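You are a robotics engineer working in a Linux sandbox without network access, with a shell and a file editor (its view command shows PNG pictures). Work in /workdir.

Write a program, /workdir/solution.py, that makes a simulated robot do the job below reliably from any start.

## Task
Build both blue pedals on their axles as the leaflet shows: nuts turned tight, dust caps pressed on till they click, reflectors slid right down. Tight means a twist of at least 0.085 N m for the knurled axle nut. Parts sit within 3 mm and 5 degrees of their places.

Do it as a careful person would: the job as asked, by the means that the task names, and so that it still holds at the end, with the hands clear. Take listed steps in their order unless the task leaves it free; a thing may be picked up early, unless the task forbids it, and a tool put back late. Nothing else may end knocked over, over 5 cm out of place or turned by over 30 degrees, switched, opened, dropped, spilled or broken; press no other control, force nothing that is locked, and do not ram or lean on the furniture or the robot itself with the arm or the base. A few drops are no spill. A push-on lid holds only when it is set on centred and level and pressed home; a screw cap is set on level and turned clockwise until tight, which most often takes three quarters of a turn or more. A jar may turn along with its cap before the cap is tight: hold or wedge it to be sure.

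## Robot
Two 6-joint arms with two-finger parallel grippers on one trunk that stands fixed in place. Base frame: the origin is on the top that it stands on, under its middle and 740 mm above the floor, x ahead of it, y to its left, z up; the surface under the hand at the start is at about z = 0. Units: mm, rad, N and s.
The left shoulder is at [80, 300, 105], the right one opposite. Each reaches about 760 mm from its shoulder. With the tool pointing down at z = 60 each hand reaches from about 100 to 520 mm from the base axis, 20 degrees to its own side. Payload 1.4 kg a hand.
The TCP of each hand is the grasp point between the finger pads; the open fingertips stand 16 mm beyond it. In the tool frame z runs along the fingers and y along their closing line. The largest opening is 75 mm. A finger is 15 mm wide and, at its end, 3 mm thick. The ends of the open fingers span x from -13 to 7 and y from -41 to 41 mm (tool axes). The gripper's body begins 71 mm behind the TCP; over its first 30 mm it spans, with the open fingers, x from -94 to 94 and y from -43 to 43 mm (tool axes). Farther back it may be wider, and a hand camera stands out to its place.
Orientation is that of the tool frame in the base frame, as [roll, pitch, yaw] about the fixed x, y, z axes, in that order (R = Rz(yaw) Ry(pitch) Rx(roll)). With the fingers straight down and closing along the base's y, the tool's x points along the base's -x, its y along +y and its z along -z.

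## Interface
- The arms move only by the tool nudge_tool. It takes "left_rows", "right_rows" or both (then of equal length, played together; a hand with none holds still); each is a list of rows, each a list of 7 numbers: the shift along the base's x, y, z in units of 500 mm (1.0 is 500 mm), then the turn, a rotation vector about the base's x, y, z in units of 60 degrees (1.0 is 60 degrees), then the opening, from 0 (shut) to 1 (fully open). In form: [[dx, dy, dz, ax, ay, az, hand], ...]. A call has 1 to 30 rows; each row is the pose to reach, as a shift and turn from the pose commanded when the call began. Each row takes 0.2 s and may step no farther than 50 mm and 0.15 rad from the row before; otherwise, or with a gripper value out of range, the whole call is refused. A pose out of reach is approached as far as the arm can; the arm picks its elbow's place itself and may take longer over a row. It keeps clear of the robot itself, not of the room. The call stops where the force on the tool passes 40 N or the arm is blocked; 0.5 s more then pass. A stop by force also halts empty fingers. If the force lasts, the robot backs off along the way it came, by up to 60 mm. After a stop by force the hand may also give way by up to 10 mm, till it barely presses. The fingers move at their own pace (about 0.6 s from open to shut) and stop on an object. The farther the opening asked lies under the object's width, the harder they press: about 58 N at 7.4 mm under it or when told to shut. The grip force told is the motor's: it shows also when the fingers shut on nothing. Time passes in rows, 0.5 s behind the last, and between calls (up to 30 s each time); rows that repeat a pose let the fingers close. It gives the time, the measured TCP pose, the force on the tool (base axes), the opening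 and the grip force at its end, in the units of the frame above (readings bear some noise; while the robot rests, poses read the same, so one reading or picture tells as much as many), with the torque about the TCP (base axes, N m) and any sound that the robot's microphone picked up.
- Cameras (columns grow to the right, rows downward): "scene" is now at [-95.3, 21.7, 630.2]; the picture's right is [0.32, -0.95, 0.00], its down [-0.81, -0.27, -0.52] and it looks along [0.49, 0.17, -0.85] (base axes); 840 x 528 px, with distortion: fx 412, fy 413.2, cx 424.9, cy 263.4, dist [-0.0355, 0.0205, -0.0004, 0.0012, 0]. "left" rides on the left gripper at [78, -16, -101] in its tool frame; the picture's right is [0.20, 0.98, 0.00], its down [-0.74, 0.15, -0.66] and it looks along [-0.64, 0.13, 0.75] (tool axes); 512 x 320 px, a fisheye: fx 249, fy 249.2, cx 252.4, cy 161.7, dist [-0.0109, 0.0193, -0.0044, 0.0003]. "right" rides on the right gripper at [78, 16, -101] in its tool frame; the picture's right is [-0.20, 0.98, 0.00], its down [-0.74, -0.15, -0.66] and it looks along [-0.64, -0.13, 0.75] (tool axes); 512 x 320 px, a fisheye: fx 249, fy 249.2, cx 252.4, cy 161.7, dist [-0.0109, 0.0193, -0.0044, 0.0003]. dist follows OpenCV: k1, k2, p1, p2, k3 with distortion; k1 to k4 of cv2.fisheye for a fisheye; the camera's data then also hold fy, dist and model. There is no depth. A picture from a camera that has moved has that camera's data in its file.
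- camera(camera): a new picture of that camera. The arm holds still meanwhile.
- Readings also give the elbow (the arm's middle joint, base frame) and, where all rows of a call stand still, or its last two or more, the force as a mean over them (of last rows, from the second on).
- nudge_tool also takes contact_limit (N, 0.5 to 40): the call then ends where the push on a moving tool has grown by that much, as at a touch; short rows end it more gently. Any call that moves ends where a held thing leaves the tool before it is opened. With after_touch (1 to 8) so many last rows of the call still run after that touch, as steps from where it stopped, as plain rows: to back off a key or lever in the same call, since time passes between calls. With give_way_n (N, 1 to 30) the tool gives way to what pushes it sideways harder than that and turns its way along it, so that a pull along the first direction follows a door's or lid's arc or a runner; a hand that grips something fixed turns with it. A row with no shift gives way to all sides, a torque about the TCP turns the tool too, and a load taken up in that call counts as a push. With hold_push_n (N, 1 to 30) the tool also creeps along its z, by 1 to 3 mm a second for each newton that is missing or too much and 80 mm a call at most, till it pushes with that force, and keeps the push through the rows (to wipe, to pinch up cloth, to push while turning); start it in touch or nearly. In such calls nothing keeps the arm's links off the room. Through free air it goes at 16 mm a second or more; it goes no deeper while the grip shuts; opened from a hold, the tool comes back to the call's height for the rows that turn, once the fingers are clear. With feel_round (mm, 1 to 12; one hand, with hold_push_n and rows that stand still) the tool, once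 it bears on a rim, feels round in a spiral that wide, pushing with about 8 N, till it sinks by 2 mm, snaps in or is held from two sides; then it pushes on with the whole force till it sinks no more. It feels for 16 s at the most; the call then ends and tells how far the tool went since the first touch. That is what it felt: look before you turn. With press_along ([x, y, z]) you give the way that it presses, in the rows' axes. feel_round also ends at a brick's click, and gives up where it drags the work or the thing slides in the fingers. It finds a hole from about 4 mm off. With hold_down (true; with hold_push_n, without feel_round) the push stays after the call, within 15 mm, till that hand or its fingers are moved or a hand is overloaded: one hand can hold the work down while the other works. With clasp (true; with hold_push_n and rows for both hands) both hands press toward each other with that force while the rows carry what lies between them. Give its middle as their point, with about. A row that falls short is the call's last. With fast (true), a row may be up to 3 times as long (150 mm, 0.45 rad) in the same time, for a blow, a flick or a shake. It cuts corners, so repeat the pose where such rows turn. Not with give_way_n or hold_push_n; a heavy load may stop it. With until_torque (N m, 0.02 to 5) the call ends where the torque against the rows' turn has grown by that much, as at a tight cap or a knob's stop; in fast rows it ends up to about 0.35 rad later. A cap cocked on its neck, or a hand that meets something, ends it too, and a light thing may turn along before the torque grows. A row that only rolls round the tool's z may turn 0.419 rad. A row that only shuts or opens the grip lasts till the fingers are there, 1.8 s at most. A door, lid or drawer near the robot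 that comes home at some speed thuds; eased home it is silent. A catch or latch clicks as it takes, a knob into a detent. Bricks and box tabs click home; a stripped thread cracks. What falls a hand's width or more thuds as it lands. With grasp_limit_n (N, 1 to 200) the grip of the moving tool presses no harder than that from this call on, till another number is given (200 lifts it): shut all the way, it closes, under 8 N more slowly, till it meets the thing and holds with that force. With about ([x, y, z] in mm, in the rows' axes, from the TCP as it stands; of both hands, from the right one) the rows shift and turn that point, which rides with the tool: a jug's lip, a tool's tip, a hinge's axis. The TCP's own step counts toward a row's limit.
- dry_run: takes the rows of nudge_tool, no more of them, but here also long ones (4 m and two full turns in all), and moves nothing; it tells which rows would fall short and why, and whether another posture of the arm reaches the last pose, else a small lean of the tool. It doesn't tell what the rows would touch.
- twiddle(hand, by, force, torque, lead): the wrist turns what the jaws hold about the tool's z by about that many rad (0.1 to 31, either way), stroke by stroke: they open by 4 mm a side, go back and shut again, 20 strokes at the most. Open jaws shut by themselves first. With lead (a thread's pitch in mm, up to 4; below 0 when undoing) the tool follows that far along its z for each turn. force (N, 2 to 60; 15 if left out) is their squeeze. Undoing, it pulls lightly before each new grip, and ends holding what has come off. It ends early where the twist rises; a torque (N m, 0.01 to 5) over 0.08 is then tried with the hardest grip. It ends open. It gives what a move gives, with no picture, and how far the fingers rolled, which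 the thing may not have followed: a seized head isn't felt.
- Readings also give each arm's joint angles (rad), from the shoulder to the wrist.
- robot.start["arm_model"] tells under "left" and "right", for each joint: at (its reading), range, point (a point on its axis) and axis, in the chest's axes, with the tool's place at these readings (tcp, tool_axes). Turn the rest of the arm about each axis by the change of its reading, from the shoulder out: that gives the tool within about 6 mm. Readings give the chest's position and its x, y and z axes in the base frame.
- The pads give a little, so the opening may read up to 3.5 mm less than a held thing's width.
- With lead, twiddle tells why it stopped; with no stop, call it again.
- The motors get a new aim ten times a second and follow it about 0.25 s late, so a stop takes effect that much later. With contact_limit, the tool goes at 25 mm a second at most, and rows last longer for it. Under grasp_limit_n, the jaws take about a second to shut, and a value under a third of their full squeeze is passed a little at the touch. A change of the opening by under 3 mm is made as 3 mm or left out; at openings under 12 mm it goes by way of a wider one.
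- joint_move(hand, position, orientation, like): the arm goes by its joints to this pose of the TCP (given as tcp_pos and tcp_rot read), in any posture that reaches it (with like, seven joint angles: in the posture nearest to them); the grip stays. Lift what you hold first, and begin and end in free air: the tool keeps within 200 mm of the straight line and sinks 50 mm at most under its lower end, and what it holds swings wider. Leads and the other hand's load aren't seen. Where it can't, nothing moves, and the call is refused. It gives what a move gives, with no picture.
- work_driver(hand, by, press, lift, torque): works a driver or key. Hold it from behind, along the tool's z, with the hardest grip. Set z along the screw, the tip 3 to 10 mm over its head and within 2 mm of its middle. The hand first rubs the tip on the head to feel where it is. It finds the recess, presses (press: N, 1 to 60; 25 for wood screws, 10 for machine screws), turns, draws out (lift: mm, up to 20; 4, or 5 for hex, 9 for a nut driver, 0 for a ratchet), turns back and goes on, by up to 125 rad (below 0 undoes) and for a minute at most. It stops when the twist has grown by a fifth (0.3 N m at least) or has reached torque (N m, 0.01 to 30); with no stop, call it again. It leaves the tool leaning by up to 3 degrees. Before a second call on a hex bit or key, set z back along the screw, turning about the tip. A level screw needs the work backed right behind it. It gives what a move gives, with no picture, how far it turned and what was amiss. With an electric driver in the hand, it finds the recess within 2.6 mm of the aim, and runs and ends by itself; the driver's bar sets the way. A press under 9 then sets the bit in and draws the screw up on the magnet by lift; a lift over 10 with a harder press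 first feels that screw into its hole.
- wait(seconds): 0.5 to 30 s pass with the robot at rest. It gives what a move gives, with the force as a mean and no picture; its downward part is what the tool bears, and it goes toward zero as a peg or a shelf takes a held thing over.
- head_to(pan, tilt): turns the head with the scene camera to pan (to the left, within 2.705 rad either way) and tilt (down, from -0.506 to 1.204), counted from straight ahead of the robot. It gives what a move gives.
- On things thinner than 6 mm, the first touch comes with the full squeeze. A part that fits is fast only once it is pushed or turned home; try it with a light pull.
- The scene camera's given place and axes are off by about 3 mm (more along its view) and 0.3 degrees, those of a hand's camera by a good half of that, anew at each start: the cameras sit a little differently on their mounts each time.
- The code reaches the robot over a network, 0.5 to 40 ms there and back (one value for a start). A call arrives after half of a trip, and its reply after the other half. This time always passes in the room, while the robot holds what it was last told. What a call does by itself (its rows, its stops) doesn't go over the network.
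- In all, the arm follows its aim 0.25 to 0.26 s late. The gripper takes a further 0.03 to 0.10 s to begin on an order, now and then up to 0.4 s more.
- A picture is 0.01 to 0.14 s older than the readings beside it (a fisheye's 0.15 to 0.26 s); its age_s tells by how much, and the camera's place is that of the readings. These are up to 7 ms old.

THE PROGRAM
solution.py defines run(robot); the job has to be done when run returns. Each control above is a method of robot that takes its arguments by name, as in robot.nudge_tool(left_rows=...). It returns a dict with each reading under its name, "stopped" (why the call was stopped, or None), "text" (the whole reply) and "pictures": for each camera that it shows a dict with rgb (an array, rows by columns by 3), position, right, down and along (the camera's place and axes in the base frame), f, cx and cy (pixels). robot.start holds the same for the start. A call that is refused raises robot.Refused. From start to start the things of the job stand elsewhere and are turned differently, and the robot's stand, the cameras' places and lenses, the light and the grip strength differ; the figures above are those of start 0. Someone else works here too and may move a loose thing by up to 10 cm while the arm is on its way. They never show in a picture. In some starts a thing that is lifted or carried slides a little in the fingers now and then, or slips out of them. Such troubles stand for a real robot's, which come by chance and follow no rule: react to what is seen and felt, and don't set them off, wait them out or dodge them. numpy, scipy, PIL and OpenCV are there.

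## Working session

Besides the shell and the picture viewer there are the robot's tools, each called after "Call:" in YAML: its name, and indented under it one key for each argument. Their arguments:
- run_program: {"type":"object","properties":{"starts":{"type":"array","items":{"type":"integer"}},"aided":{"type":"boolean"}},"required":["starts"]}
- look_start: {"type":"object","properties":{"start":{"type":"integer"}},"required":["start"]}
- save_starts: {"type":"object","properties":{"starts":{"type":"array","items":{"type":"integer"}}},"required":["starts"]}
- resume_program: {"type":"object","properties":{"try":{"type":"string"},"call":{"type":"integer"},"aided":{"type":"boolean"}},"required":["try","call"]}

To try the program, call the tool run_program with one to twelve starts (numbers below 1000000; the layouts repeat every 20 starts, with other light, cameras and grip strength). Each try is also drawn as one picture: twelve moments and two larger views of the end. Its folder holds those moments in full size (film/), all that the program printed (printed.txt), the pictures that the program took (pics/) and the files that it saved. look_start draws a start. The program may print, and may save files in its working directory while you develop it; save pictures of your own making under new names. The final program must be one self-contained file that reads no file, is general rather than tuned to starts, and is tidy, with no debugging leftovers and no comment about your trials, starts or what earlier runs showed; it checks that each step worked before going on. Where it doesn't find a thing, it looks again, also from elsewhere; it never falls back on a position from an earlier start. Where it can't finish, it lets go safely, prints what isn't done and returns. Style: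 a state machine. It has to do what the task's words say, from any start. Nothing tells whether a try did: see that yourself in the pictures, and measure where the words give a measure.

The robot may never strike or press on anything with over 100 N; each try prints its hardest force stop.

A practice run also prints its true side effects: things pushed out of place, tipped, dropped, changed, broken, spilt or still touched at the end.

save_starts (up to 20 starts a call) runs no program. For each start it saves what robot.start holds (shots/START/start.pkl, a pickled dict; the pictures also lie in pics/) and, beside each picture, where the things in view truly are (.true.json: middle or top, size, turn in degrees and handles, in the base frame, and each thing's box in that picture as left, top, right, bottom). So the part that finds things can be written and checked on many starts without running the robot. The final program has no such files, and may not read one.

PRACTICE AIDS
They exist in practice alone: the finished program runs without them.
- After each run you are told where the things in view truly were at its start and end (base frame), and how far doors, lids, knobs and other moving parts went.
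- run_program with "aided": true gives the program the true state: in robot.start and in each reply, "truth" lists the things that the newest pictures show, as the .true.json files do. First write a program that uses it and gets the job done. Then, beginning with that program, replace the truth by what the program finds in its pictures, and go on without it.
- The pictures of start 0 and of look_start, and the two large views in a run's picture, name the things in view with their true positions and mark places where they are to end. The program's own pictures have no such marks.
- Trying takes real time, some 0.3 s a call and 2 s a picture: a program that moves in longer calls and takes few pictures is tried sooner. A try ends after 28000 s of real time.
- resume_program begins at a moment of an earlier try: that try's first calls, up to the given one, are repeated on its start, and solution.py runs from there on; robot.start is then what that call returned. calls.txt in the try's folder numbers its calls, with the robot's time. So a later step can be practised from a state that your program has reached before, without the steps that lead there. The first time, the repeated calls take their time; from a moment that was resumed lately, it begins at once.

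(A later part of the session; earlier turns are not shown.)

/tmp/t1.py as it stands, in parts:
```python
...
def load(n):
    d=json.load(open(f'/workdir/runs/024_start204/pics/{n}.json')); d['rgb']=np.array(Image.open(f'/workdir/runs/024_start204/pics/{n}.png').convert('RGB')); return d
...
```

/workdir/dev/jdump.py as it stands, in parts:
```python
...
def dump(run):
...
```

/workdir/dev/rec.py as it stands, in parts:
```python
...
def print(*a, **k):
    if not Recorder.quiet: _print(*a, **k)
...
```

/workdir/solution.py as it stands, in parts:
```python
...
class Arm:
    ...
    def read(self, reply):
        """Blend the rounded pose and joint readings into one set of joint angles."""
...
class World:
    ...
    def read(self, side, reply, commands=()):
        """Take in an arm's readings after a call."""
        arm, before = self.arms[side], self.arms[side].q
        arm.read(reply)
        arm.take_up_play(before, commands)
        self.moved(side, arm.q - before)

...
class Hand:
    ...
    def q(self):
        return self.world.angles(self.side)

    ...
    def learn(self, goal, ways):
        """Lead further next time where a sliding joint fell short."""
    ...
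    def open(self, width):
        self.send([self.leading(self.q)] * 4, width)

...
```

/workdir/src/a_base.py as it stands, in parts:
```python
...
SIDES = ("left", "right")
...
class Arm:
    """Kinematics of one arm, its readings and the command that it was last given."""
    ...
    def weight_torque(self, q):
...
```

```bash
cd /workdir && cp keep/solution_031.py solution.py && awk '/approach reflector/{f=1} f' runs/032_start227/notes.txt | cut -c1-210 | head -150
```

```text
#964 == approach reflector left cost 1.8 lean 12 -90 -90 from [260.1  74.2   5. ]
#967    seek reflector seen 0.82/0.84 at [260.1  74.2   5. ] moved [-0.  0.  0.] [-0. -0.  0.] true-est [-4.1 -1.2 -0. ] z [5.0, 69.0] tilt 0 est 0.0
#969    seek reflector seen 0.70/0.71 at [260.1  74.2   5. ] moved [-0.  0.  0.] [-0.  0. -0.] true-est [-4.1 -1.2 -0. ] z [5.0, 69.0] tilt 0 est 0.0
#969 == grasp 
#970    glide to z 52.1 miss [0.1 0.1 1.5] F [0.2, 0.1, 2.6] w 21.4
#972    take reflector 0.58 at [260.1  74.4   5.1] moved [-0.   0.2  0.1] w 6.1 51.6 true-est [-4.1 -0.3 -0.1] z [5.0, 69.0] tilt 0 est 0.1
#974    seek reflector seen 0.80/0.80 at [258.9  75.5  35.7] moved [0. 0. 0.] [0. 0. 0.] true-est [-4.  -0.2  0.3] z [35.0, 100.0] tilt 0 est 0.5
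#974 == bring 
#976    seek reflector seen 0.82/0.83 at [389.8 170.4 112.7] moved [0. 0. 0.] [0. 0. 0.] true-est [-2.9 -1.4 -0.7] z [112.0, 177.0] tilt 0 est 0.2
#976 == align 
#984    seek reflector seen 0.79/0.83 at [389.4 168.6 106. ] moved [0. 0. 0.] [0. 0. 0.] true-est [-3.4 -1.5  0. ] z [106.0, 170.0] tilt 0 est 0.2
#990    seek reflector seen 0.76/0.78 at [389.6 169.5 106.1] moved [0. 0. 0.] [0. 0. 0.] true-est [-3.6 -1.6 -0.1] z [106.0, 170.0] tilt 0 est 0.3
#992    seek reflector seen 0.77/0.79 at [388.9 169.7 105. ] moved [0. 0. 0.] [0. 0. 0.] true-est [-2.9 -1.5  0. ] z [105.0, 169.0] tilt 0 est 0.3
#992 == insert 
#993    glide to z 142.3 miss [-0.1 -0.   2. ] F [6.1, -2.4, 2.5] w 6.1
#994    glide to z 122.3 miss [ 0.6 -0.1  0.7] F [2.3, -1.5, 2.8] w 6.1
#994 == release 
#994    open [0.07, 0.07, 0.02] grip 52.2 6.1
#996 == check 
#997    seek reflector seen 0.79/0.80 at [388.9 168.9  48.8] moved [-0.  -0.2 -0.2] [ 0.2 -0.  -0. ] true-est [-2.9 -1.8  0.2] z [49.0, 113.0] tilt 0 est 0.2
#1011 == approach reflector left cost 1.7 lean 12 -90 -90 from [261.3 110.2   5. ]
#1013    seek reflector seen 0.79/0.84 at [261.3 110.2   5. ] moved [-0.  0.  0.] [ 0. -0.  0.] true-est [-3.3 -0.2 -0. ] z [5.0, 69.0] tilt 0 est 0.0
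#1018    seek reflector seen 0.68/0.69 at [261.3 110.2   5. ] moved [0. 0. 0.] [ 0. -0. -0.] true-est [-3.3 -0.2 -0. ] z [5.0, 69.0] tilt 0 est 0.0
#1018 == grasp 
#1019    glide to z 52.1 miss [0.8 0.3 1.5] F [-0.5, 0.0, 2.6] w 21.0
#1021    take reflector 0.82 at [261.3 110.4   5. ] moved [-0.1  0.2  0. ] w 6.1 51.7 true-est [-3.3 -0.4 -0. ] z [5.0, 69.0] tilt 0 est 0.0
#1023    seek reflector seen 0.85/0.86 at [259.8 111.6  35. ] moved [0. 0. 0.] [0. 0. 0.] true-est [-2.8 -0.5 -0. ] z [35.0, 99.0] tilt 0 est 0.2
#1023 == bring 
#1025    seek reflector seen 0.91/0.92 at [385.3  96.6 117.1] moved [0. 0. 0.] [0. 0. 0.] true-est [-4.3 -1.6 -0.1] z [117.0, 181.0] tilt 0 est 0.0
#1025 == align 
#1034    seek reflector seen 0.89/0.91 at [386.7  94.4 104.5] moved [0. 0. 0.] [0. 0. 0.] true-est [-3.8 -1.5  0.5] z [105.0, 169.0] tilt 0 est 0.1
#1037    seek reflector seen 0.89/0.91 at [387.4  94.6 104.5] moved [0. 0. 0.] [0. 0. 0.] true-est [-3.4 -1.5  0.5] z [105.0, 169.0] tilt 0 est 0.2
#1037 == insert 
#1038    glide to z 142.8 miss [ 0.  -0.3  2.9] F [6.1, -3.9, 3.3] w 6.1
#1039    glide to z 122.8 miss [ 0.  -0.3  3.6] F [6.2, -4.6, 2.7] w 6.1
#1040    glide to z 116.8 miss [-0.3 -0.   2.5] F [4.6, -2.0, 5.1] w 6.1
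#1042 == release 
#1042    open [0.0, 0.0, 0.0] grip 52.2 6.1
#1044 == check 
#1045    seek reflector seen 0.86/0.85 at [387.4  95.1  49.1] moved [-0.1  0.4  0.1] [-0.4 -0.1 -0.1] true-est [-3.4 -1.3 -0.1] z [49.0, 113.0] tilt 0 est 0.4
#1059 == approach reflector left cost 2.2 lean 18 -90 -90 from [258.9  38.1   5. ]
#1061    seek reflector seen 0.76/0.86 at [259.   38.5   5. ] moved [0.1 0.4 0. ] [-0.  -0.   0.6] true-est [-4.  -0.5 -0. ] z [5.0, 69.0] tilt 0 est 0.0
#1067    seek reflector seen 0.81/0.82 at [258.9  38.5   5. ] moved [-0.1 -0.  -0. ] [-0.  -0.  -0.1] true-est [-3.9 -0.5 -0. ] z [5.0, 69.0] tilt 0 est 0.0
#1067 == grasp 
#1068    glide to z 52.4 miss [ 0.3 -1.4  0.9] F [1.1, 0.3, 1.8] w 21.0
#1070    take reflector 0.65 at [259.1  37.9   5.2] moved [ 0.2 -0.6  0.2] w 6.1 51.7 true-est [-4.1 -1.8 -0.2] z [5.0, 69.0] tilt 0 est 0.2
#1072    seek reflector seen 0.72/0.67 at [258.   39.2  35.7] moved [0. 0. 0.] [0. 0. 0.] true-est [-4.  -1.1 -0.7] z [35.0, 99.0] tilt 0 est 0.3
#1072 == bring 
#1074    seek reflector seen 0.76/0.76 at [389.7  28.9 118.5] moved [0. 0. 0.] [0. 0. 0.] true-est [-4.5 -2.1  0.5] z [119.0, 183.0] tilt 0 est 0.4
#1074 == align 
#1083    seek reflector seen 0.74/0.76 at [389.1  29.6 103.4] moved [0. 0. 0.] [0. 0. 0.] true-est [-4.3 -1.5  0.6] z [103.0, 168.0] tilt 1 est 0.4
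#1092    seek reflector seen 0.72/0.73 at [388.8  30.  104.6] moved [0. 0. 0.] [0. 0. 0.] true-est [-4.8 -1.9  0.4] z [105.0, 169.0] tilt 0 est 0.1
#1101    seek reflector seen 0.73/0.73 at [389.6  30.6 103.5] moved [0. 0. 0.] [0. 0. 0.] true-est [-4.8 -1.5  0.5] z [104.0, 168.0] tilt 1 est 0.3
#1110    seek reflector seen 0.76/0.77 at [388.7  30.  103.1] moved [0. 0. 0.] [0. 0. 0.] true-est [-4.9 -1.9 -0.1] z [103.0, 168.0] tilt 1 est 0.4
#1110 == insert 
#1111    glide to z 142.2 miss [-2.7  2.6  7.3] F [4.4, -3.6, 5.0] w 6.1
#1112    glide to z 136.2 miss [-2.6  2.6 11.1] F [2.4, -1.1, 14.4] w 6.1
#1112    XX Trouble('the reflector catches at a height of 99 mm')
#1112 == recover 
#1113 == bring 
#1115    seek reflector seen 0.79/0.73 at [388.5  30.1 118.1] moved [0. 0. 0.] [0. 0. 0.] true-est [-4.5 -2.1 -0.1] z [118.0, 182.0] tilt 0 est 0.0
#1115 == align 
#1124    seek reflector seen 0.75/0.77 at [389.2  28.5 105.8] moved [0. 0. 0.] [0. 0. 0.] true-est [-4.2 -1.5  0.2] z [106.0, 170.0] tilt 0 est 0.1
#1133    seek reflector seen 0.73/0.77 at [389.1  30.  102.6] moved [0. 0. 0.] [0. 0. 0.] true-est [-4.4 -1.9  0.4] z [103.0, 167.0] tilt 1 est 0.5
#1142    seek reflector seen 0.73/0.74 at [388.6  30.3 105.1] moved [0. 0. 0.] [0. 0. 0.] true-est [-4.7 -1.3 -0.1] z [105.0, 169.0] tilt 1 est 0.2
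#1151    seek reflector seen 0.73/0.76 at [388.4  30.2 101.7] moved [0. 0. 0.] [0. 0. 0.] true-est [-4.6 -1.9  0.3] z [101.0, 166.0] tilt 1 est 0.6
#1151 == insert 
#1152    glide to z 142.2 miss [-3.1  2.3  7.2] F [4.9, -5.8, 4.6] w 6.1
#1153    glide to z 136.2 miss [-3.   2.1 11.1] F [1.1, -1.8, 12.6] w 6.1
#1153    XX Trouble('the reflector catches at a height of 99 mm')
#1153 == recover 
#1154 == bring 
#1156    seek reflector seen 0.78/0.80 at [391.9  30.2 117.3] moved [0. 0. 0.] [0. 0. 0.] true-est [-4.9 -2.2 -0.3] z [117.0, 181.0] tilt 0 est 0.1
#1156 == align 
#1165    seek reflector seen 0.74/0.76 at [390.6  30.7 104.4] moved [0. 0. 0.] [0. 0. 0.] true-est [-4.7 -1.6  0.6] z [105.0, 169.0] tilt 1 est 0.2
#1174    seek reflector seen 0.74/0.78 at [389.4  30.3 101.4] moved [0. 0. 0.] [0. 0. 0.] true-est [-4.8 -2.2  0.6] z [102.0, 166.0] tilt 1 est 0.6
#1183    seek reflector seen 0.70/0.72 at [390.4  29.3  99.4] moved [0. 0. 0.] [0. 0. 0.] true-est [-4.7 -2.   0.6] z [99.0, 164.0] tilt 1 est 0.8
#1192    seek reflector seen 0.74/0.75 at [390.5  30.3 103.6] moved [0. 0. 0.] [0. 0. 0.] true-est [-4.6 -2.2  0.4] z [104.0, 168.0] tilt 1 est 0.3
#1192 == insert 
#1193    glide to z 142.2 miss [-3.4  2.9  7.5] F [4.3, -5.0, 4.7] w 6.1
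#1194    glide to z 136.2 miss [-2.1  2.6 11.3] F [0.8, 0.9, 13.4] w 6.1
#1194    XX Trouble('the reflector catches at a height of 99 mm')
#1194 == recover 
#1195 == bring 
#1197    seek reflector seen 0.80/0.76 at [386.9  30.  118. ] moved [0. 0. 0.] [0. 0. 0.] true-est [-3.8 -2.1  0. ] z [118.0, 182.0] tilt 0 est 0.3
#1197 == align 
#1206    seek reflector seen 0.76/0.76 at [386.8  30.3 103.5] moved [0. 0. 0.] [0. 0. 0.] true-est [-4.  -1.2  0.5] z [103.0, 168.0] tilt 1 est 0.5
#1215    seek reflector seen 0.76/0.77 at [387.6  30.7 104. ] moved [0. 0. 0.] [0. 0. 0.] true-est [-3.9 -1.6  0. ] z [104.0, 168.0] tilt 1 est 0.5
#1224    seek reflector seen 0.74/0.75 at [387.1  30.2 103. ] moved [0. 0. 0.] [0. 0. 0.] true-est [-4.3 -2.  -0. ] z [103.0, 167.0] tilt 1 est 0.4
#1233    seek reflector seen 0.76/0.78 at [386.6  30.7 100.6] moved [0. 0. 0.] [0. 0. 0.] true-est [-3.9 -1.4  0.4] z [100.0, 165.0] tilt 1 est 0.8
#1233 == insert 
#1234    glide to z 142.2 miss [-2.   2.   7.8] F [4.6, -5.0, 5.8] w 6.1
#1235    glide to z 136.2 miss [-3.4  1.8 11.4] F [0.1, -0.6, 11.1] w 6.1
#1235    XX Trouble('the reflector catches at a height of 99 mm')
#1235 == recover 
#1236 == set_down 
#1240 == bring 
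#1242    seek reflector seen 0.94/0.94 at [261.1 108.6  42.9] moved [0. 0. 0.] [0. 0. 0.] true-est [-3.  -1.7  0.1] z [43.0, 107.0] tilt 0 est 0.2
#1242 == align 
#1250    seek reflector seen 0.89/0.90 at [261.6 109.5  29.2] moved [0. 0. 0.] [0. 0. 0.] true-est [-3.5 -1.6 -0.2] z [29.0, 93.0] tilt 0 est 0.2
#1259    seek reflector seen 0.89/0.89 at [260.5 110.5  28.1] moved [0. 0. 0.] [0. 0. 0.] true-est [-3.6 -1.3 -0.1] z [28.0, 92.0] tilt 1 est 0.3
#1266    seek reflector seen 0.85/0.88 at [261.5 110.6  28.1] moved [0. 0. 0.] [0. 0. 0.] true-est [-3.5 -1.5 -0.1] z [28.0, 92.0] tilt 1 est 0.1
#1266 == insert 
#1267    glide to z 65.2 miss [ 0.1 -0.5  0.7] F [1.0, 0.3, 2.6] w 6.1
#1268    glide to z 53.2 miss [ 0.2 -0.4  1.2] F [0.0, -0.7, 2.0] w 6.1
#1268 == release 
#1268    open [0.04, 0.07, 0.0] grip 51.8 6.1
#1270 == check 
#1271    seek reflector seen 0.80/0.81 at [261.3 109.9   5.2] moved [ 0.  -0.1  0.2] [ 0.  -0.   0.4] true-est [-3.3 -1.9 -0.2] z [5.0, 69.0] tilt 0 est 0.0
#1279 == approach reflector left cost 2.1 lean 18 -90 -90 from [261.3 109.9   5.2]
#1281    seek reflector seen 0.79/0.80 at [261.3 109.8   5.2] moved [-0.  -0.1 -0. ] [-0. -0.  0.] true-est [-3.3 -1.9 -0.2] z [5.0, 69.0] tilt 0 est 0.1
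#1284    seek reflector seen 0.73/0.80 at [261.3 109.8   5.2] moved [-0.  -0.1  0. ] [ 0. -0. -0.] true-est [-3.3 -1.8 -0.2] z [5.0, 69.0] tilt 0 est 0.1
#1284 == grasp 
#1285    glide to z 52.6 miss [ 0.1 -1.   0.3] F [-0.5, 1.4, 2.1] w 21.0
#1287    take reflector 0.89 at [261.3 109.2   5.2] moved [-0.  -0.6 -0. ] w 6.1 52.1 true-est [-3.2 -1.1 -0.2] z [5.0, 69.0] tilt 0 est 0.2
#1289    seek reflector seen 0.88/0.87 at [260.1 110.3  36.4] moved [0. 0. 0.] [0. 0. 0.] true-est [-4.1 -1.2 -0.4] z [36.0, 100.0] tilt 0 est 0.3
#1289 == bring 
#1290    short [  5.    4.6 -38.4  23.   -0.9   6.1] [-1.  1. -1.  1. -0. -1.]
#1291    seek reflector seen 0.79/0.79 at [390.3  31.  109.4] moved [0. 0. 0.] [0. 0. 0.] true-est [-4.4 -1.8  0.6] z [110.0, 174.0] tilt 1 est 0.4
#1291 == align 
#1292    short [ -0.3   1.8 -20.6  12.2  -3.1  -0.3] [ 1  1  1 -1  1  1]
#1300    seek reflector seen 0.74/0.75 at [389.4  29.8 103.2] moved [0. 0. 0.] [0. 0. 0.] true-est [-4.4 -1.7  0.8] z [104.0, 168.0] tilt 0 est 0.3
#1309    seek reflector seen 0.72/0.74 at [388.   29.9 100.6] moved [0. 0. 0.] [0. 0. 0.] true-est [-4.2 -1.6  0.4] z [101.0, 165.0] tilt 1 est 0.7
#1318    seek reflector seen 0.74/0.76 at [388.8  29.6  99.9] moved [0. 0. 0.] [0. 0. 0.] true-est [-4.2 -2.3  0.1] z [100.0, 164.0] tilt 1 est 0.9
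#1327    seek reflector seen 0.74/0.75 at [389.3  30.9 101.8] moved [0. 0. 0.] [0. 0. 0.] true-est [-4.6 -1.7  0.2] z [102.0, 166.0] tilt 1 est 0.6
#1327 == insert 
#1328    glide to z 141.7 miss [-2.4  2.2  7.3] F [5.2, -4.4, 3.7] w 6.1
#1329    glide to z 135.7 miss [-2.1  2.2 11.1] F [2.3, -1.7, 14.0] w 6.1
#1329    XX Trouble('the reflector catches at a height of 99 mm')
#1329 == recover 
#1333 == bring 
#1335    seek reflector seen 0.71/0.71 at [390.5  28.6 118.4] moved [0. 0. 0.] [0. 0. 0.] true-est [-4.2 -1.9  0.6] z [118.0, 183.0] tilt 0 est 0.6
#1335 == align 
#1344    seek reflector seen 0.71/0.72 at [388.3  30.9 100.5] moved [0. 0. 0.] [0. 0. 0.] true-est [-3.6 -1.6  0.5] z [100.0, 165.0] tilt 1 est 0.8
#1353    seek reflector seen 0.74/0.75 at [389.4  30.6 102.7] moved [0. 0. 0.] [0. 0. 0.] true-est [-4.6 -1.5  0.3] z [103.0, 167.0] tilt 0 est 0.4
#1362    seek reflector seen 0.74/0.75 at [388.3  30.2 102.2] moved [0. 0. 0.] [0. 0. 0.] true-est [-4.5 -2.  -1.2] z [101.0, 165.0] tilt 1 est 0.5
#1371    seek reflector seen 0.72/0.74 at [388.5  31.4 100.6] moved [0. 0. 0.] [0. 0. 0.] true-est [-4.8 -2.   0.4] z [101.0, 165.0] tilt 1 est 0.9
#1371 == insert 
#1372    glide to z 141.7 miss [-2.7  2.9  7.4] F [5.2, -4.7, 5.0] w 6.1
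#1373    glide to z 135.7 miss [-2.6  2.8 11.3] F [0.4, 0.3, 10.7] w 6.1
#1373    XX Trouble('the reflector catches at a height of 99 mm')
#1373 == recover 
#1374 == bring 
#1376    seek reflector seen 0.72/0.74 at [392.8  27.3 117. ] moved [0. 0. 0.] [0. 0. 0.] true-est [-4.5 -1.5  0. ] z [117.0, 181.0] tilt 0 est 0.6
#1376 == align 
#1385    seek reflector seen 0.75/0.75 at [390.8  31.4 102.5] moved [0. 0. 0.] [0. 0. 0.] true-est [-3.9 -2.2  0.5] z [103.0, 167.0] tilt 1 est 0.5
#1394    seek reflector seen 0.73/0.74 at [390.   29.  102.6] moved [0. 0. 0.] [0. 0. 0.] true-est [-4.2 -1.9  0.4] z [103.0, 167.0] tilt 1 est 0.5
#1403    seek reflector seen 0.75/0.74 at [389.9  29.4 103.9] moved [0. 0. 0.] [0. 0. 0.] true-est [-4.1 -1.4  0.2] z [104.0, 168.0] tilt 0 est 0.3
#1412    seek reflector seen 0.70/0.71 at [389.3  31.9 100.7] moved [0. 0. 0.] [0. 0. 0.] true-est [-4.6 -1.5  0.3] z [101.0, 165.0] tilt 1 est 0.9
#1412 == insert 
```

```bash
cd /workdir && cat > dev/settle.py <<'E'
"""settle.py RUN FROM TO: per-move joint misses"""
import sys,pickle,os,numpy as np
class End(BaseException): pass
run,a,b=sys.argv[1],int(sys.argv[2]),int(sys.argv[3])
g={}; exec(compile(open(f'/workdir/runs/{run}/solution.py').read(),'solution.py','exec'),g); g['print']=lambda *a,**k:None
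class Replay:
    Refused=ValueError
    def __init__(s): s.log=pickle.load(open(f'/workdir/runs/{run}/log.pkl','rb')); s.start=s.log[0][2]; s.i=0
    def seen(s,*a): pass
    def __getattr__(s,n):
        def f(**k):
            s.i+=1
            if s.i>=len(s.log) or s.log[s.i][0]!=n: raise End()
            return s.log[s.i][2]
        return f
H=g['Hand']; learn=H.learn; send=H.send; out=[]; sends=[]
def l(h,goal,ways):
    out.append(dict(i=r.i,side=h.side,goal=goal.copy(),q=h.q.copy(),raw=h.arm.q.copy(),cmd=h.arm.command.copy(),lead=h.extra_lead.copy(),ways=np.array(ways),settle=ways is h.DOWNWARD,F=r.log[r.i][2][h.side+'_force']))
    learn(h,goal,ways)
W=g['World']; read=W.read
def rd(w,side,reply,commands=()):
    q0=w.arms[side].q.copy(); read(w,side,reply,commands); sends.append(dict(i=r.i,side=side,q0=q0,q=w.arms[side].q.copy(),cmds=np.array(commands),F=reply[side+'_force'],T=reply[side+'_ft_torque'],t=reply['time'],text=reply['text'][:300]))
H.learn=l; W.read=rd
r=Replay()
try: g['run'](r)
except End: print('diverged',r.i)
pickle.dump((out,sends),open(f'/tmp/settle_{run}.pkl','wb'))
np.set_printoptions(precision=0,suppress=True,linewidth=220,formatter={'float':lambda v:'%4.0f'%v})
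for o in out:
    if a<=o['i']<=b: print(o['i'],o['side'][0],'S' if o['settle'] else 'T','short',(o['goal']-o['q'])*1e3,'cmd-q',(o['cmd']-o['raw'])*1e3,'lo',o['lead'][0]*1e3,'hi',o['lead'][1]*1e3,o['F'])
E
export OMP_NUM_THREADS=1 OPENBLAS_NUM_THREADS=1
(timeout 560 python3 dev/settle.py 032_start224 0 0 > /tmp/s1.txt 2>&1 &); timeout 560 python3 dev/settle.py 032_start227 1010 1152; cat /tmp/s1.txt
```

```text
1012 l T short [  -1    2    5   -4   -0   -2] cmd-q [   9  -17    4  -15   15   15] lo [  -0    1   -1   11   -4   -1] hi [   5    6  -16   -2    3    5] [4.1, -2.7, 2.6]
1014 l S short [   1    5    6   -1    2    1] cmd-q [  11   27    6  -13   17   18] lo [  -0    1   -1   10   -4   -1] hi [   5    6  -15   -2    3    5] [0.6, 0.4, 2.1]
1015 l S short [  -0   -0    6   -5    2   -1] cmd-q [  10   23    7  -18   18   16] lo [  -0    1   -1   10   -4   -1] hi [   6    7  -13   -2    3    6] [0.0, 1.5, 2.7]
1016 l S short [  -2    2    3    0   -1   -1] cmd-q [   9   25    6  -13   16   16] lo [  -0    1   -1    9   -4   -1] hi [   5    7  -12   -2    4    5] [0.6, 0.8, 2.4]
1017 l S short [  -1    3    2   -1   -2   -1] cmd-q [   9   27    5  -14   15   15] lo [  -0    1   -1    9   -4   -1] hi [   5    7  -12   -2    4    5] [-0.2, 0.3, 3.2]
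1024 l T short [   1   13  -15    2    2    3] cmd-q [  -4  -18  -11  -12  -15  -11] lo [  -0    1   -1    9   -4   -1] hi [   5    8  -11   -2    3    5] [2.6, -2.8, 1.9]
1026 l S short [  -4   -5  -10    2   -2   -2] cmd-q [   6   29   -6  -12   14   14] lo [  -0    1   -1    9   -4   -1] hi [   5    8  -11   -2    3    5] [-0.7, 1.0, 0.4]
1027 l S short [   1   -3   -8    1   -1    0] cmd-q [  10   30   -6  -12   15   16] lo [  -0    1   -1    9   -4   -1] hi [   4    7  -13   -2    3    4] [-1.1, 1.6, 0.8]
1028 l S short [  -1   -8   -8    1   -0    1] cmd-q [   8   25   -8  -12   15   17] lo [  -0    1   -1   10   -4   -1] hi [   4    6  -14   -2    3    4] [-3.2, 1.7, 0.7]
1029 l S short [  -0   -7   -3    5   -0   -1] cmd-q [   9   24   -5   -7   15   15] lo [  -0    1   -1   10   -4   -1] hi [   4    5  -16   -2    3    5] [-2.3, 1.7, 0.1]
1030 l S short [  -3    1    1    3   -1   -3] cmd-q [   6   30   -1   -9   14   13] lo [  -0    1   -1   11   -4   -1] hi [   4    3  -17   -2    3    4] [-0.6, 0.9, 1.4]
1031 l S short [   2   -1    1   -3    2    3] cmd-q [  10   29   -1  -16   17   19] lo [  -0    1   -1   11   -4   -1] hi [   3    4  -16   -2    2    4] [0.1, 1.0, 1.9]
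1032 l S short [   0    4   -5    1    2    2] cmd-q [   9   35   -6  -11   17   18] lo [  -0    1   -1   11   -4   -1] hi [   4    4  -16   -2    3    4] [-0.1, 0.7, 1.2]
1033 l S short [  -1    1   -5    1    2   -2] cmd-q [   8   31   -8  -10   17   14] lo [  -0    1   -1   11   -4   -1] hi [   4    4  -17   -2    3    5] [-1.0, 1.6, 1.5]
1035 l S short [   2    0   -5    1    2    1] cmd-q [  10   31   -8  -10   18   20] lo [  -0    1   -1   11   -4   -1] hi [   4    5  -18   -2    3    4] [-1.6, 1.2, 1.0]
1036 l S short [  -2    2   -4    3   -3    1] cmd-q [   7   33   -8   -8   13   17] lo [  -0    1   -1   11   -4   -1] hi [   4    5  -18   -2    4    5] [0.1, 1.8, 1.1]
1060 l T short [  -4    4   11   -6    0   -5] cmd-q [   4  -19    7  -16   16   11] lo [  -0    1   -1   12   -4   -1] hi [   4    5  -18   -2    3    5] [2.3, -3.7, 2.5]
1062 l S short [   2    3    5    3    3    0] cmd-q [  10   28    3   -9   18   19] lo [  -0    1   -1   11   -4   -1] hi [   4    5  -16   -2    3    5] [0.9, -0.1, 2.2]
1063 l S short [   1   -0    5   -1    4    1] cmd-q [  10   26    4  -12   21   20] lo [  -0    1   -1   11   -4   -1] hi [   4    6  -15   -2    4    5] [1.0, 0.3, 2.4]
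1064 l S short [  -2    7   -0   -1   -1    1] cmd-q [   7   33   -0  -12   16   18] lo [  -0    1   -1   11   -4   -1] hi [   4    6  -15   -2    5    5] [-0.4, 1.0, 2.4]
1065 l S short [  -3   -2   -1   -2   -1   -2] cmd-q [   6   24   -1  -14   16   15] lo [  -0    1   -1   11   -4   -1] hi [   4    7  -15   -2    4    5] [0.2, 0.9, 0.5]
1066 l S short [   2   -1    1   -2    4    1] cmd-q [  10   25    1  -14   21   18] lo [  -0    1   -1   11   -4   -1] hi [   3    7  -15   -2    4    5] [0.0, 2.0, 2.2]
1073 l T short [   3    6    0   -1    0    0] cmd-q [  -2  -27    0  -14  -17  -13] lo [  -0    1   -1   10   -4   -1] hi [   4    6  -14   -2    5    5] [4.4, -5.7, 3.5]
1075 l S short [  -0   -2   -0   -2   -1    0] cmd-q [   8   32   -0  -14   17   17] lo [  -0    1   -1   10   -4   -1] hi [   4    6  -14   -2    5    5] [0.8, 0.1, 2.0]
1076 l S short [   3   -2   -9    3   -1   -0] cmd-q [  11   32   -9   -9   21   19] lo [  -0    1   -1   10   -4   -1] hi [   4    6  -14   -2    5    5] [0.6, 1.3, 0.6]
1077 l S short [  -2    4  -10   10   -3   -1] cmd-q [   7   39  -11   -2   14   16] lo [  -0    1   -1   10   -4   -1] hi [   4    5  -16   -2    5    5] [0.2, 0.6, 2.1]
1078 l S short [  -3    0  -10    9   -1   -2] cmd-q [   6   36  -13   -1   16   15] lo [  -0    1   -1   12   -4   -1] hi [   4    6  -18   -2    4    5] [0.0, 0.6, -0.2]
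1079 l S short [  -3   -1   -3   -1   -4   -6] cmd-q [   5   35   -6  -10   12   10] lo [  -0    1   -1   14   -4   -1] hi [   3    6  -18   -2    4    5] [1.3, 1.1, 2.3]
1080 l S short [  -0   -2   -3   -2    2   -1] cmd-q [   7   32   -7  -11   18   14] lo [  -0    1   -1   13   -4   -1] hi [   2    6  -18   -2    3    3] [1.4, 0.7, 1.8]
1081 l S short [   2   -2   -0   -2    3    0] cmd-q [   9   32   -4  -12   19   15] lo [  -0    1   -1   13   -4   -1] hi [   2    6  -18   -2    3    3] [-0.7, 0.9, 1.3]
1082 l S short [   1   -3   -3   -1    3    3] cmd-q [   8   30   -6  -10   20   18] lo [  -0    1   -1   13   -4   -1] hi [   3    5  -18   -2    4    3] [0.4, -0.1, 1.7]
1084 l S short [  -0    3   -8    3   -3    1] cmd-q [   8   38  -12   -7   14   16] lo [  -0    1   -1   12   -4   -1] hi [   3    4  -18   -2    5    4] [0.2, 0.3, 2.2]
1085 l S short [   3    3   -6    2    2    1] cmd-q [  11   38  -10   -7   19   16] lo [  -0    1   -1   13   -4   -1] hi [   3    5  -18   -2    4    4] [0.6, 1.0, 1.9]
1086 l S short [   0   -9    6   -4    1    1] cmd-q [   9   25    2  -13   18   17] lo [  -0    1   -1   13   -4   -1] hi [   3    6  -18   -2    4    4] [-0.1, 1.4, 1.2]
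1087 l S short [  -2    5  -10    4   -5   -5] cmd-q [   6   39  -12   -6   12   11] lo [  -0    1   -1   13   -4   -1] hi [   3    4  -17   -2    4    4] [0.8, 1.2, 1.9]
1088 l S short [   0    4  -13    8    2    1] cmd-q [   8   40  -17   -1   18   16] lo [  -0    1   -1   13   -4   -1] hi [   3    5  -18   -2    3    3] [-0.5, 0.9, 1.4]
1089 l S short [  -1    1  -11    1    1   -2] cmd-q [   7   37  -15   -6   17   13] lo [  -0    1   -1   15   -4   -1] hi [   3    6  -18   -2    4    3] [-0.7, 2.2, -0.5]
1090 l S short [   1   -1   -6   -2    4    2] cmd-q [   9   35  -10   -9   21   17] lo [  -0    1   -1   15   -4   -1] hi [   3    6  -18   -2    4    3] [0.1, 0.3, 2.5]
1091 l S short [  -1    4  -11    3   -2    1] cmd-q [   7   40  -14   -5   16   16] lo [  -0    1   -1   15   -4   -1] hi [   3    6  -18   -2    5    3] [0.8, 1.4, 2.2]
1093 l S short [   0    1  -10    3   -4    1] cmd-q [   8   38  -14   -4   14   16] lo [  -0    1   -1   15   -4   -1] hi [   3    7  -18   -2    4    4] [-0.3, 0.8, -0.7]
1094 l S short [   3   -2  -10    1   -1    2] cmd-q [  11   33  -14   -5   16   18] lo [  -0    1   -1   16   -4   -1] hi [   3    7  -18   -2    4    4] [-2.1, 3.2, -0.3]
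1095 l S short [  -1   -2   -5   -3   -1   -7] cmd-q [   8   33   -8   -9   15    9] lo [  -0    1   -1   16   -4   -1] hi [   4    7  -18   -2    4    4] [-0.9, 1.6, 0.4]
1096 l S short [  -0   -2   -4   -4    1    1] cmd-q [   8   33   -8  -11   17   15] lo [  -0    1   -1   16   -4   -1] hi [   3    6  -18   -2    3    3] [0.3, 1.5, 1.4]
1097 l S short [  -0    0  -10    3   -1    1] cmd-q [   8   36  -13   -5   15   15] lo [  -0    1   -1   15   -4   -1] hi [   3    6  -18   -2    3    3] [1.1, -0.2, 1.6]
1098 l S short [  -1   -3    8   -8   -3    0] cmd-q [   7   31    5  -16   13   15] lo [  -0    1   -1   16   -4   -1] hi [   3    6  -18   -2    3    3] [0.7, 0.0, 2.5]
1099 l S short [   1   -4   -2   -3    2    0] cmd-q [   9   30   -4  -11   17   15] lo [  -0    1   -1   14   -4   -1] hi [   3    5  -16   -2    3    3] [0.5, 0.5, 2.1]
1100 l S short [   2    2   -6    2    2    2] cmd-q [  11   35   -9   -7   18   17] lo [  -0    1   -1   13   -4   -1] hi [   3    5  -17   -2    3    3] [0.8, 1.1, 1.7]
1102 l S short [   1    6  -13    9    4    2] cmd-q [  10   41  -16    0   20   17] lo [  -0    1   -1   14   -4   -1] hi [   4    5  -18   -2    3    4] [-1.5, 2.3, 0.6]
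1103 l S short [  -3    4  -13    7   -4   -0] cmd-q [   6   40  -17   -0   13   16] lo [  -0    1   -1   15   -4   -1] hi [   4    6  -18   -2    4    4] [0.0, -0.3, 2.0]
1104 l S short [   4    6  -19    8    4    3] cmd-q [  12   43  -22    2   20   22] lo [  -0    1   -1   17   -4   -1] hi [   3    7  -18   -2    3    4] [0.2, 1.1, 1.8]
1105 l S short [  -2   -1  -18    5   -2    2] cmd-q [   7   37  -21    0   15   18] lo [  -0    1   -1   18   -4   -1] hi [   4    8  -18   -2    4    5] [-2.1, 3.0, -0.6]
1106 l S short [  -0    1   -8   -2    2   -1] cmd-q [   8   39  -11   -7   19   16] lo [  -0    1   -1   18   -4   -1] hi [   4    8  -18   -2    4    5] [0.2, 1.3, 1.2]
1107 l S short [  -2   -4   -8   -3   -3   -5] cmd-q [   7   32  -12   -7   14   12] lo [  -0    1   -1   18   -4   -1] hi [   4    8  -18   -2    4    5] [-1.2, 2.1, 0.7]
1108 l S short [   1   -1   -8   -0    2   -0] cmd-q [   9   37  -11   -6   19   15] lo [  -0    1   -1   17   -4   -1] hi [   4    8  -18   -2    4    4] [-0.1, 1.1, 0.5]
1109 l S short [   1   -0   -8    2    3    1] cmd-q [  10   37  -12   -4   20   17] lo [  -0    1   -1   17   -4   -1] hi [   4    7  -18   -2    4    4] [0.6, 0.3, 2.6]
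1114 l T short [   0    7   -0   -5    1    1] cmd-q [   3  -26   -4  -10   -1    2] lo [  -0    1   -1   17   -4   -1] hi [   4    7  -18   -2    5    4] [5.4, -5.0, 3.4]
1116 l S short [  -2   -9    2  -11   -2   -5] cmd-q [   7   26   -2  -16   15   11] lo [  -0    1   -1   17   -4   -1] hi [   4    7  -18   -2    5    4] [-1.5, 1.8, 0.2]
1117 l S short [  -0   -2  -10   -2   -0    1] cmd-q [   8   32  -14   -9   17   16] lo [  -0    1   -1   16   -4   -1] hi [   3    6  -18   -2    4    3] [-0.4, 0.9, 0.3]
1118 l S short [   1    2  -10    4    1    1] cmd-q [   9   37  -14   -3   18   16] lo [  -0    1   -1   15   -4   -1] hi [   3    5  -18   -2    4    3] [0.9, 0.0, 1.5]
1119 l S short [   0    0  -10    1   -6   -2] cmd-q [   9   36  -13   -6   11   13] lo [  -0    1   -1   16   -4   -1] hi [   4    6  -18   -2    4    4] [-0.7, 1.7, 1.2]
1120 l S short [   1   -7   -2   -3   -0    2] cmd-q [   9   28   -6   -9   16   17] lo [  -0    1   -1   16   -4   -1] hi [   4    6  -18   -2    3    3] [-1.8, 1.0, -0.3]
1121 l S short [  -1    0   -3   -4   -1   -0] cmd-q [   8   33   -6  -11   15   15] lo [  -0    1   -1   16   -4   -1] hi [   4    4  -18   -2    3    4] [0.1, 0.8, 2.6]
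1122 l S short [  -0    2   -6    3    1    2] cmd-q [   8   37  -10   -5   17   17] lo [  -0    1   -1   15   -4   -1] hi [   4    4  -18   -2    3    3] [1.1, 0.7, 2.4]
1123 l S short [  -2    1   -2   -0   -2   -0] cmd-q [   6   35   -6   -7   14   15] lo [  -0    1   -1   15   -4   -1] hi [   4    5  -18   -2    3    4] [0.6, 0.4, 2.8]
1125 l S short [  -2   -3   -3   -2   -4   -1] cmd-q [   6   30   -6   -9   12   14] lo [  -0    1   -1   15   -4   -1] hi [   3    5  -18   -2    3    4] [-1.1, 2.0, 0.1]
1126 l S short [   1    9  -15    7    4    3] cmd-q [   8   43  -18   -1   19   18] lo [  -0    1   -1   15   -4   -1] hi [   3    4  -18   -2    2    3] [0.9, 0.3, 3.4]
1127 l S short [   3   -2   -5   -3    4    2] cmd-q [  10   33   -9   -9   20   20] lo [  -0    1   -1   16   -4   -1] hi [   3    6  -18   -2    3    4] [-0.6, 2.6, 1.0]
1128 l S short [   2    2   -4   -4   -2   -3] cmd-q [  10   38   -8  -12   14   13] lo [  -0    1   -1   16   -4   -1] hi [   3    6  -18   -2    4    4] [0.0, 1.0, 2.2]
1129 l S short [   1    0   -4   -3    1    1] cmd-q [   9   35   -7  -10   22   17] lo [  -0    1   -1   15   -4   -1] hi [   4    6  -18   -2    3    4] [0.0, 1.5, 0.6]
1130 l S short [   0    1   -5   -1    3   -1] cmd-q [   9   37   -9   -9   19   15] lo [  -0    1   -1   14   -4   -1] hi [   4    6  -18   -2    4    4] [0.0, 1.3, 2.0]
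1131 l S short [  -1   -7   -5   -1   -2    1] cmd-q [   8   28   -9   -9   15   16] lo [  -0    1   -1   14   -4   -1] hi [   4    6  -18   -2    4    4] [-2.4, 3.2, 1.4]
1132 l S short [   2   -1   -5    1    3    3] cmd-q [  11   32   -9   -7   19   19] lo [  -0    1   -1   14   -4   -1] hi [   4    5  -18   -2    4    4] [-0.6, 1.3, 1.0]
1134 l S short [   5    2   -8    1    1    2] cmd-q [  14   36  -12   -7   22   21] lo [  -0    1   -1   14   -4   -1] hi [   4    5  -18   -2    4    5] [-0.5, 0.5, 2.1]
1135 l S short [  -3    2   -9    4   -3   -0] cmd-q [   7   37  -13   -4   14   16] lo [  -0    1   -1   14   -4   -1] hi [   5    5  -18   -2    4    5] [-0.2, -0.1, 2.1]
1136 l S short [  -2    1   -9    2    1   -3] cmd-q [   7   36  -12   -5   18   13] lo [  -0    1   -1   15   -4   -1] hi [   5    6  -18   -2    4    5] [1.0, 0.2, 2.8]
1137 l S short [  -1    2   -9    4   -4   -1] cmd-q [   8   38  -13   -3   13   15] lo [  -0    1   -1   16   -4   -1] hi [   4    6  -18   -2    4    4] [-0.7, 0.3, 2.2]
1138 l S short [   1    5   -9    1    1    1] cmd-q [  10   41  -12   -5   18   16] lo [  -0    1   -1   16   -4   -1] hi [   4    6  -18   -2    3    4] [0.3, 0.5, 2.3]
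1139 l S short [  -0   -0   -4   -1   -0   -1] cmd-q [   9   37   -8   -7   16   15] lo [  -0    1   -1   17   -4   -1] hi [   4    7  -18   -2    4    4] [0.0, 0.4, 1.5]
1140 l S short [   0   -0   -6    0    3    2] cmd-q [   9   35  -10   -6   19   17] lo [  -0    1   -1   16   -4   -1] hi [   4    7  -18   -2    4    4] [0.7, 0.1, 2.3]
1141 l S short [   1    4   -8   -1    3    1] cmd-q [  10   41  -11   -7   20   17] lo [  -0    1   -1   17   -4   -1] hi [   4    7  -18   -2    4    4] [-0.2, 1.2, 2.8]
1143 l S short [   1   -1   -7   -1    1    1] cmd-q [  11   36  -11   -7   18   20] lo [  -0    1   -1   16   -4   -1] hi [   4    8  -18   -2    5    4] [-0.5, 1.6, 1.9]
1144 l S short [   0   -3   -2   -1    1    1] cmd-q [  10   33   -5   -8   19   18] lo [  -0    1   -1   16   -4   -1] hi [   5    8  -18   -2    5    5] [0.0, -0.2, 3.3]
1145 l S short [  -3    1  -12    4   -4   -2] cmd-q [   7   38  -16   -3   13   14] lo [  -0    1   -1   16   -4   -1] hi [   5    7  -18   -2    5    5] [-0.5, 1.9, 1.4]
1146 l S short [  -0   -3   -0   -3   -0    2] cmd-q [   9   33   -4   -9   17   18] lo [  -0    1   -1   17   -4   -1] hi [   4    7  -18   -2    4    4] [0.9, -0.8, 2.4]
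1147 l S short [   0    2   -4   -3   -0    1] cmd-q [   9   38   -7  -10   16   17] lo [  -0    1   -1   16   -4   -1] hi [   4    7  -18   -2    4    5] [1.4, 0.8, 2.2]
1148 l S short [  -1    3  -12    6   -3   -1] cmd-q [   8   40  -16   -1   14   16] lo [  -0    1   -1   15   -4   -1] hi [   4    7  -18   -2    4    5] [0.9, 0.3, 1.9]
1149 l S short [  -2   -2   -9    0   -2   -3] cmd-q [   7   34  -12   -6   14   14] lo [  -0    1   -1   17   -4   -1] hi [   4    8  -18   -2    4    5] [-1.3, 2.0, 0.7]
1150 l S short [  -2   -1  -10    1   -4   -4] cmd-q [   7   35  -13   -5   12   12] lo [  -0    1   -1   17   -4   -1] hi [   4    7  -18   -2    3    4] [-1.1, 1.5, 1.1]
```

```bash
cd /workdir && cat dev/plot.py | head -30; python3 -c "import matplotlib; print(matplotlib.__version__)"; cat > /tmp/b.py <<'E'
import pickle,sys,numpy as np
exec(open('/workdir/dev/lib.py').read())
for run in sys.argv[1:]:
    out,sends=pickle.load(open(f'/tmp/settle_{run}.pkl','rb'))
    start=pickle.load(open('/workdir/shots/0/start.pkl','rb'))
    sett={o['i'] for o in out if o['settle']}
    for side in SIDES:
        arm=Arm(start,side); print(run,side)
        for j in range(6):
            R={-1:[],1:[]}
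            for s in sends:
                if s['side']!=side or len(s['cmds'])<5 or s['i'] in sett: continue
                c=s['cmds'][:,j]
                if not np.allclose(c[-1],c[-3]): continue
                d=np.diff(c); nz=np.nonzero(np.abs(d)>1e-5)[0]
                if not len(nz): continue
                sg=np.sign(d[nz[-1]]); k=nz[-1]
                while k>0 and d[k-1]*sg>=0: k-=1
                run_=abs(c[-1]-c[k])
                if run_>0.07 : R[int(sg)].append(((c[-1]-s['q'][j])*1e3,arm.weight_torque(s['q'])[j]))
            print('  j',j,*['%+d: n=%d %s'%(sg,len(R[sg]),np.percentile(np.array(R[sg])[:,0],[5,25,50,75,95]).round(0) if R[sg] else '') for sg in R])
E
python3 /tmp/b.py 032_start227 032_start224
```

```text
import numpy as np, cv2
COL=[(200,60,0),(0,0,220),(0,150,0),(160,0,160),(0,150,200),(90,90,90)]
def panel(series,title='',W=400,H=300,lines=False):
    im=np.full((H,W,3),255,np.uint8)
    xs=np.concatenate([np.asarray(s[0],float) for s in series]); ys=np.concatenate([np.asarray(s[1],float) for s in series])
    x0,x1,y0,y1=np.nanmin(xs),np.nanmax(xs),np.nanmin(ys),np.nanmax(ys); x1+=1e-9;y1+=1e-9
    f=lambda x,y:(int(40+(x-x0)/(x1-x0)*(W-50)),int(H-20-(y-y0)/(y1-y0)*(H-40)))
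    for a,b,ax in((x0,x1,0),(y0,y1,1)):
        st=10**np.floor(np.log10((b-a)/3)); st*=5 if (b-a)/st>15 else 2 if (b-a)/st>7 else 1
        for t in np.arange(np.ceil(a/st)*st,b,st):
            p,q=(f(t,y0),f(t,y1)) if ax==0 else (f(x0,t),f(x1,t)); cv2.line(im,p,q,(225,225,225),1)
            cv2.putText(im,f'{t:.3g}' if abs(t)>1e-9 else '0',(p[0]-8,H-5) if ax==0 else (2,p[1]+4),0,0.35,(0,0,0),1,cv2.LINE_AA)
    for k,s in enumerate(series):
        P=[f(x,y) for x,y in zip(s[0],s[1]) if np.isfinite(x+y)]
        for p in P: cv2.circle(im,p,2,COL[k%6],-1,cv2.LINE_AA)
        if lines: cv2.polylines(im,[np.array(P)],False,COL[k%6],1,cv2.LINE_AA)
    cv2.putText(im,title,(45,13),0,0.45,(0,0,0),1,cv2.LINE_AA); return im
def grid(ims,out,cols=3):
    ims=list(ims)
    while len(ims)%cols: ims.append(np.full_like(ims[0],255))
    cv2.imwrite(out,np.vstack([np.hstack(ims[i:i+cols]) for i in range(0,len(ims),cols)]))
032_start227 left
  j 0 -1: n=8 [-10.  -5.  -2.   0.   2.] +1: n=15 [2. 3. 5. 7. 9.]
  j 1 -1: n=20 [-31. -27. -21. -17. -13.] +1: n=30 [18. 21. 23. 25. 31.]
  j 2 -1: n=36 [-56. -42. -35. -29. -19.] +1: n=45 [ 2.  7. 12. 16. 19.]
  j 3 -1: n=42 [-36. -23. -21. -18. -10.] +1: n=79 [14. 21. 26. 30. 35.]
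  j 4 -1: n=28 [-19. -17. -15. -12. -11.] +1: n=26 [12. 14. 16. 17. 18.]
  j 5 -1: n=52 [-26. -16. -14. -12.  -9.] +1: n=33 [13. 15. 16. 17. 19.]
032_start227 right
  j 0 -1: n=31 [-9. -7. -5. -3.  0.] +1: n=28 [2. 4. 5. 6. 8.]
  j 1 -1: n=16 [-35. -32. -30. -24. -19.] +1: n=74 [19. 23. 26. 28. 31.]
  j 2 -1: n=75 [-36. -30. -27. -23. -17.] +1: n=26 [11. 14. 17. 20. 25.]
  j 3 -1: n=22 [-30. -28. -27. -23. -20.] +1: n=77 [18. 21. 26. 29. 34.]
  j 4 -1: n=27 [-24. -22. -20. -18. -16.] +1: n=50 [15. 18. 21. 24. 26.]
  j 5 -1: n=29 [-15. -12. -10.  -8.  -5.] +1: n=55 [11. 14. 17. 20. 28.]
032_start224 left
  j 0 -1: n=7 [-9. -8. -6. -4. -1.] +1: n=12 [1. 3. 4. 5. 7.]
  j 1 -1: n=15 [-31. -29. -21. -18. -17.] +1: n=8 [14. 17. 19. 22. 23.]
  j 2 -1: n=19 [-33. -29. -27. -22. -21.] +1: n=34 [ 8. 12. 15. 16. 20.]
  j 3 -1: n=38 [-30. -22. -19. -16. -15.] +1: n=55 [16. 19. 21. 22. 26.]
  j 4 -1: n=28 [-18. -16. -14. -12. -10.] +1: n=30 [11. 12. 14. 15. 17.]
  j 5 -1: n=56 [-30. -21. -19. -17. -13.] +1: n=35 [11. 13. 15. 16. 17.]
032_start224 right
  j 0 -1: n=9 [-12. -11.  -9.  -5.  -3.] +1: n=11 [ 3.  5.  7.  9. 11.]
  j 1 -1: n=21 [-39. -36. -30. -22. -20.] +1: n=43 [17. 21. 24. 25. 29.]
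  j 2 -1: n=58 [-31. -24. -20. -17. -12.] +1: n=34 [ 8. 13. 15. 18. 25.]
  j 3 -1: n=26 [-38. -31. -25. -22. -17.] +1: n=85 [14. 19. 22. 26. 31.]
  j 4 -1: n=27 [-21. -19. -18. -16. -13.] +1: n=27 [14. 16. 18. 19. 23.]
  j 5 -1: n=31 [-15. -13. -11. -10.  -8.] +1: n=55 [12. 16. 18. 20. 31.]Traceback (most recent call last):
  File "<string>", line 1, in <module>
    import matplotlib; print(matplotlib.__version__)
    ^^^^^^^^^^^^^^^^^
ModuleNotFoundError: No module named 'matplotlib'
```

```bash
cd /workdir && cat dev/jdump.py | head -40; echo ------; cat dev/lags.py | head -30; ls runs/*/log.pkl | cut -d/ -f2 | cut -d_ -f1 | uniq -c | tr '\n' ' '; df -h /workdir | tail -1
```

```text
"""jdump.py RUN...: replays; saves for each nudge call: side, q before, commands, q after, state, load"""
import sys,pickle,os,numpy as np
class End(BaseException): pass
def dump(run):
    g={}; exec(compile(open(f'/workdir/runs/{run}/solution.py').read(),'solution.py','exec'),g); g['print']=lambda *a,**k:None
    out=[]; snaps=[]; grip={}; state=['']
    class Replay:
        Refused=ValueError
        def __init__(s): s.log=pickle.load(open(f'/workdir/runs/{run}/log.pkl','rb')); s.start=s.log[0][2]; s.i=0
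        def seen(s,*a): pass
        def __getattr__(s,n):
            def f(**k):
                s.i+=1
                if s.i>=min(len(s.log),LIMIT.get(run,9999)) or s.log[s.i][0]!=n: raise End()
                return s.log[s.i][2]
            return f
    r=Replay(); W=g['World']; seek=W.seek; take=g['Hand'].take; read=W.read; follow=g['Hand'].follow; goal=[None]
    def mynote(*a):
        if a[0]=='==': state[0]=a[1]
    g['note']=mynote
    def myfollow(h,path,*a,**k):
        goal[0]=(np.array(path),h.q.copy(),h.extra_lead.copy()); res=follow(h,path,*a,**k); out[-1]['ways']=res[1]; out[-1]['link']=h.q.copy(); return res
    def myread(w,side,reply,commands=()):
        a=w.arms[side]; q0=a.q.copy(); c0=a.command.copy(); read(w,side,reply,commands)
        out.append(dict(call=r.i,side=side,q0=q0,c0=c0,cmd=np.array(commands),q=a.q.copy(),state=state[0],load=a.weight_torque(a.q),goal=goal[0],F=reply.get(side+'_force'),tcp=reply.get(side+'_tcp_pos'),time=reply['time'])); goal[0]=None
    def mytake(h,t,*a):
        take(h,t,*a); grip[t]=(r.i,h.own.copy())
    def myseek(w,pic,t,*a,**k):
        ix=lambda o: ('T',w.things.index(o)) if isinstance(o,g['Thing']) and o in w.things else None if isinstance(o,g['Thing']) else o
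        if t in w.things and pic.name!='scene': snaps.append(dict(call=r.i,state=state[0],x=w.x.copy(),cov=np.float32(w.covariance),blocks={ix(k):v for k,v in w.blocks.items()},things=[(u.kind,u.base if ix(u.carrier) or u.carrier is None else w.pose(u.carrier)@u.base,ix(u.carrier)) for u in w.things],
            arms={s:(a.q.copy(),a.play.copy(),a.width) for s,a in w.arms.items()},colours=dict(w.table_colours),name=pic.name,data=r.log[r.i][2]['pictures'][pic.name],truth=r.log[r.i][2].get('truth',[]),
            t=w.things.index(t),grip=grip.get(t) if isinstance(t.carrier,str) else None,clutter=0))
        return seek(w,pic,t,*a,**k)
    W.seek=myseek; g['Hand'].take=mytake; W.read=myread; g['Hand'].follow=myfollow
    try: g['run'](r)
    except End: pass
    pickle.dump(out,open(f'/workdir/snaps/{run}.j','wb')); pickle.dump((r.start,snaps),open(f'/workdir/snaps/{run}.pkl','wb')); print(run,len(out),len(snaps),'of',r.i,len(r.log),flush=True)
LIMIT={'022_start144':2420,'022_start145':900,'020_start102':800,'020_start103':760,'020_start106':560}
for run in sys.argv[1:]: dump(run)
------
from lib import *
L=pickle.load(open(sys.argv[1]+'/log.pkl','rb')); h=sys.argv[2]; a=Arm(L[0][2],h); lo,hi=eval(sys.argv[3]) if len(sys.argv)>3 else (0,999)
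np.set_printoptions(precision=1,formatter={'float':lambda v:'%6.1f'%v})
for i,(n,k,r) in enumerate(L):
    if n=='joint_move' and k['hand']==h: a.command=a.joints_for(frame(k['position'],Rotation.from_euler('xyz',k['orientation']).as_matrix()),a.q)
    elif n=='nudge_tool' and h+'_rows' in k:
        m=np.array(k[h+'_rows'][-1]); T=a.pose(a.command); a.command=a.joints_for(frame(T[:3,3]+m[:3]*500,turn(m[3:6]*np.pi/3)@T[:3,:3]),a.command)
    else: continue
    q=a.q.copy(); a.read(r)
    if lo<=i<=hi: print('%3d %2d'%(i,len(k.get(h+'_rows',[]))),'dq',np.clip((a.q-q)*1e3,-999,999),'lag',a.lag*1e3,'F',np.array(r[h+'_force']),r['stopped'] or '')
      1 003       1 005       1 007      10 008      10 009       1 010       1 012       1 013       1 014       2 017       7 019       1 022      12 026      12 027       9 028       8 029      12 030       5 032 /dev/vda        252G  8.2G   73G  11% /
```

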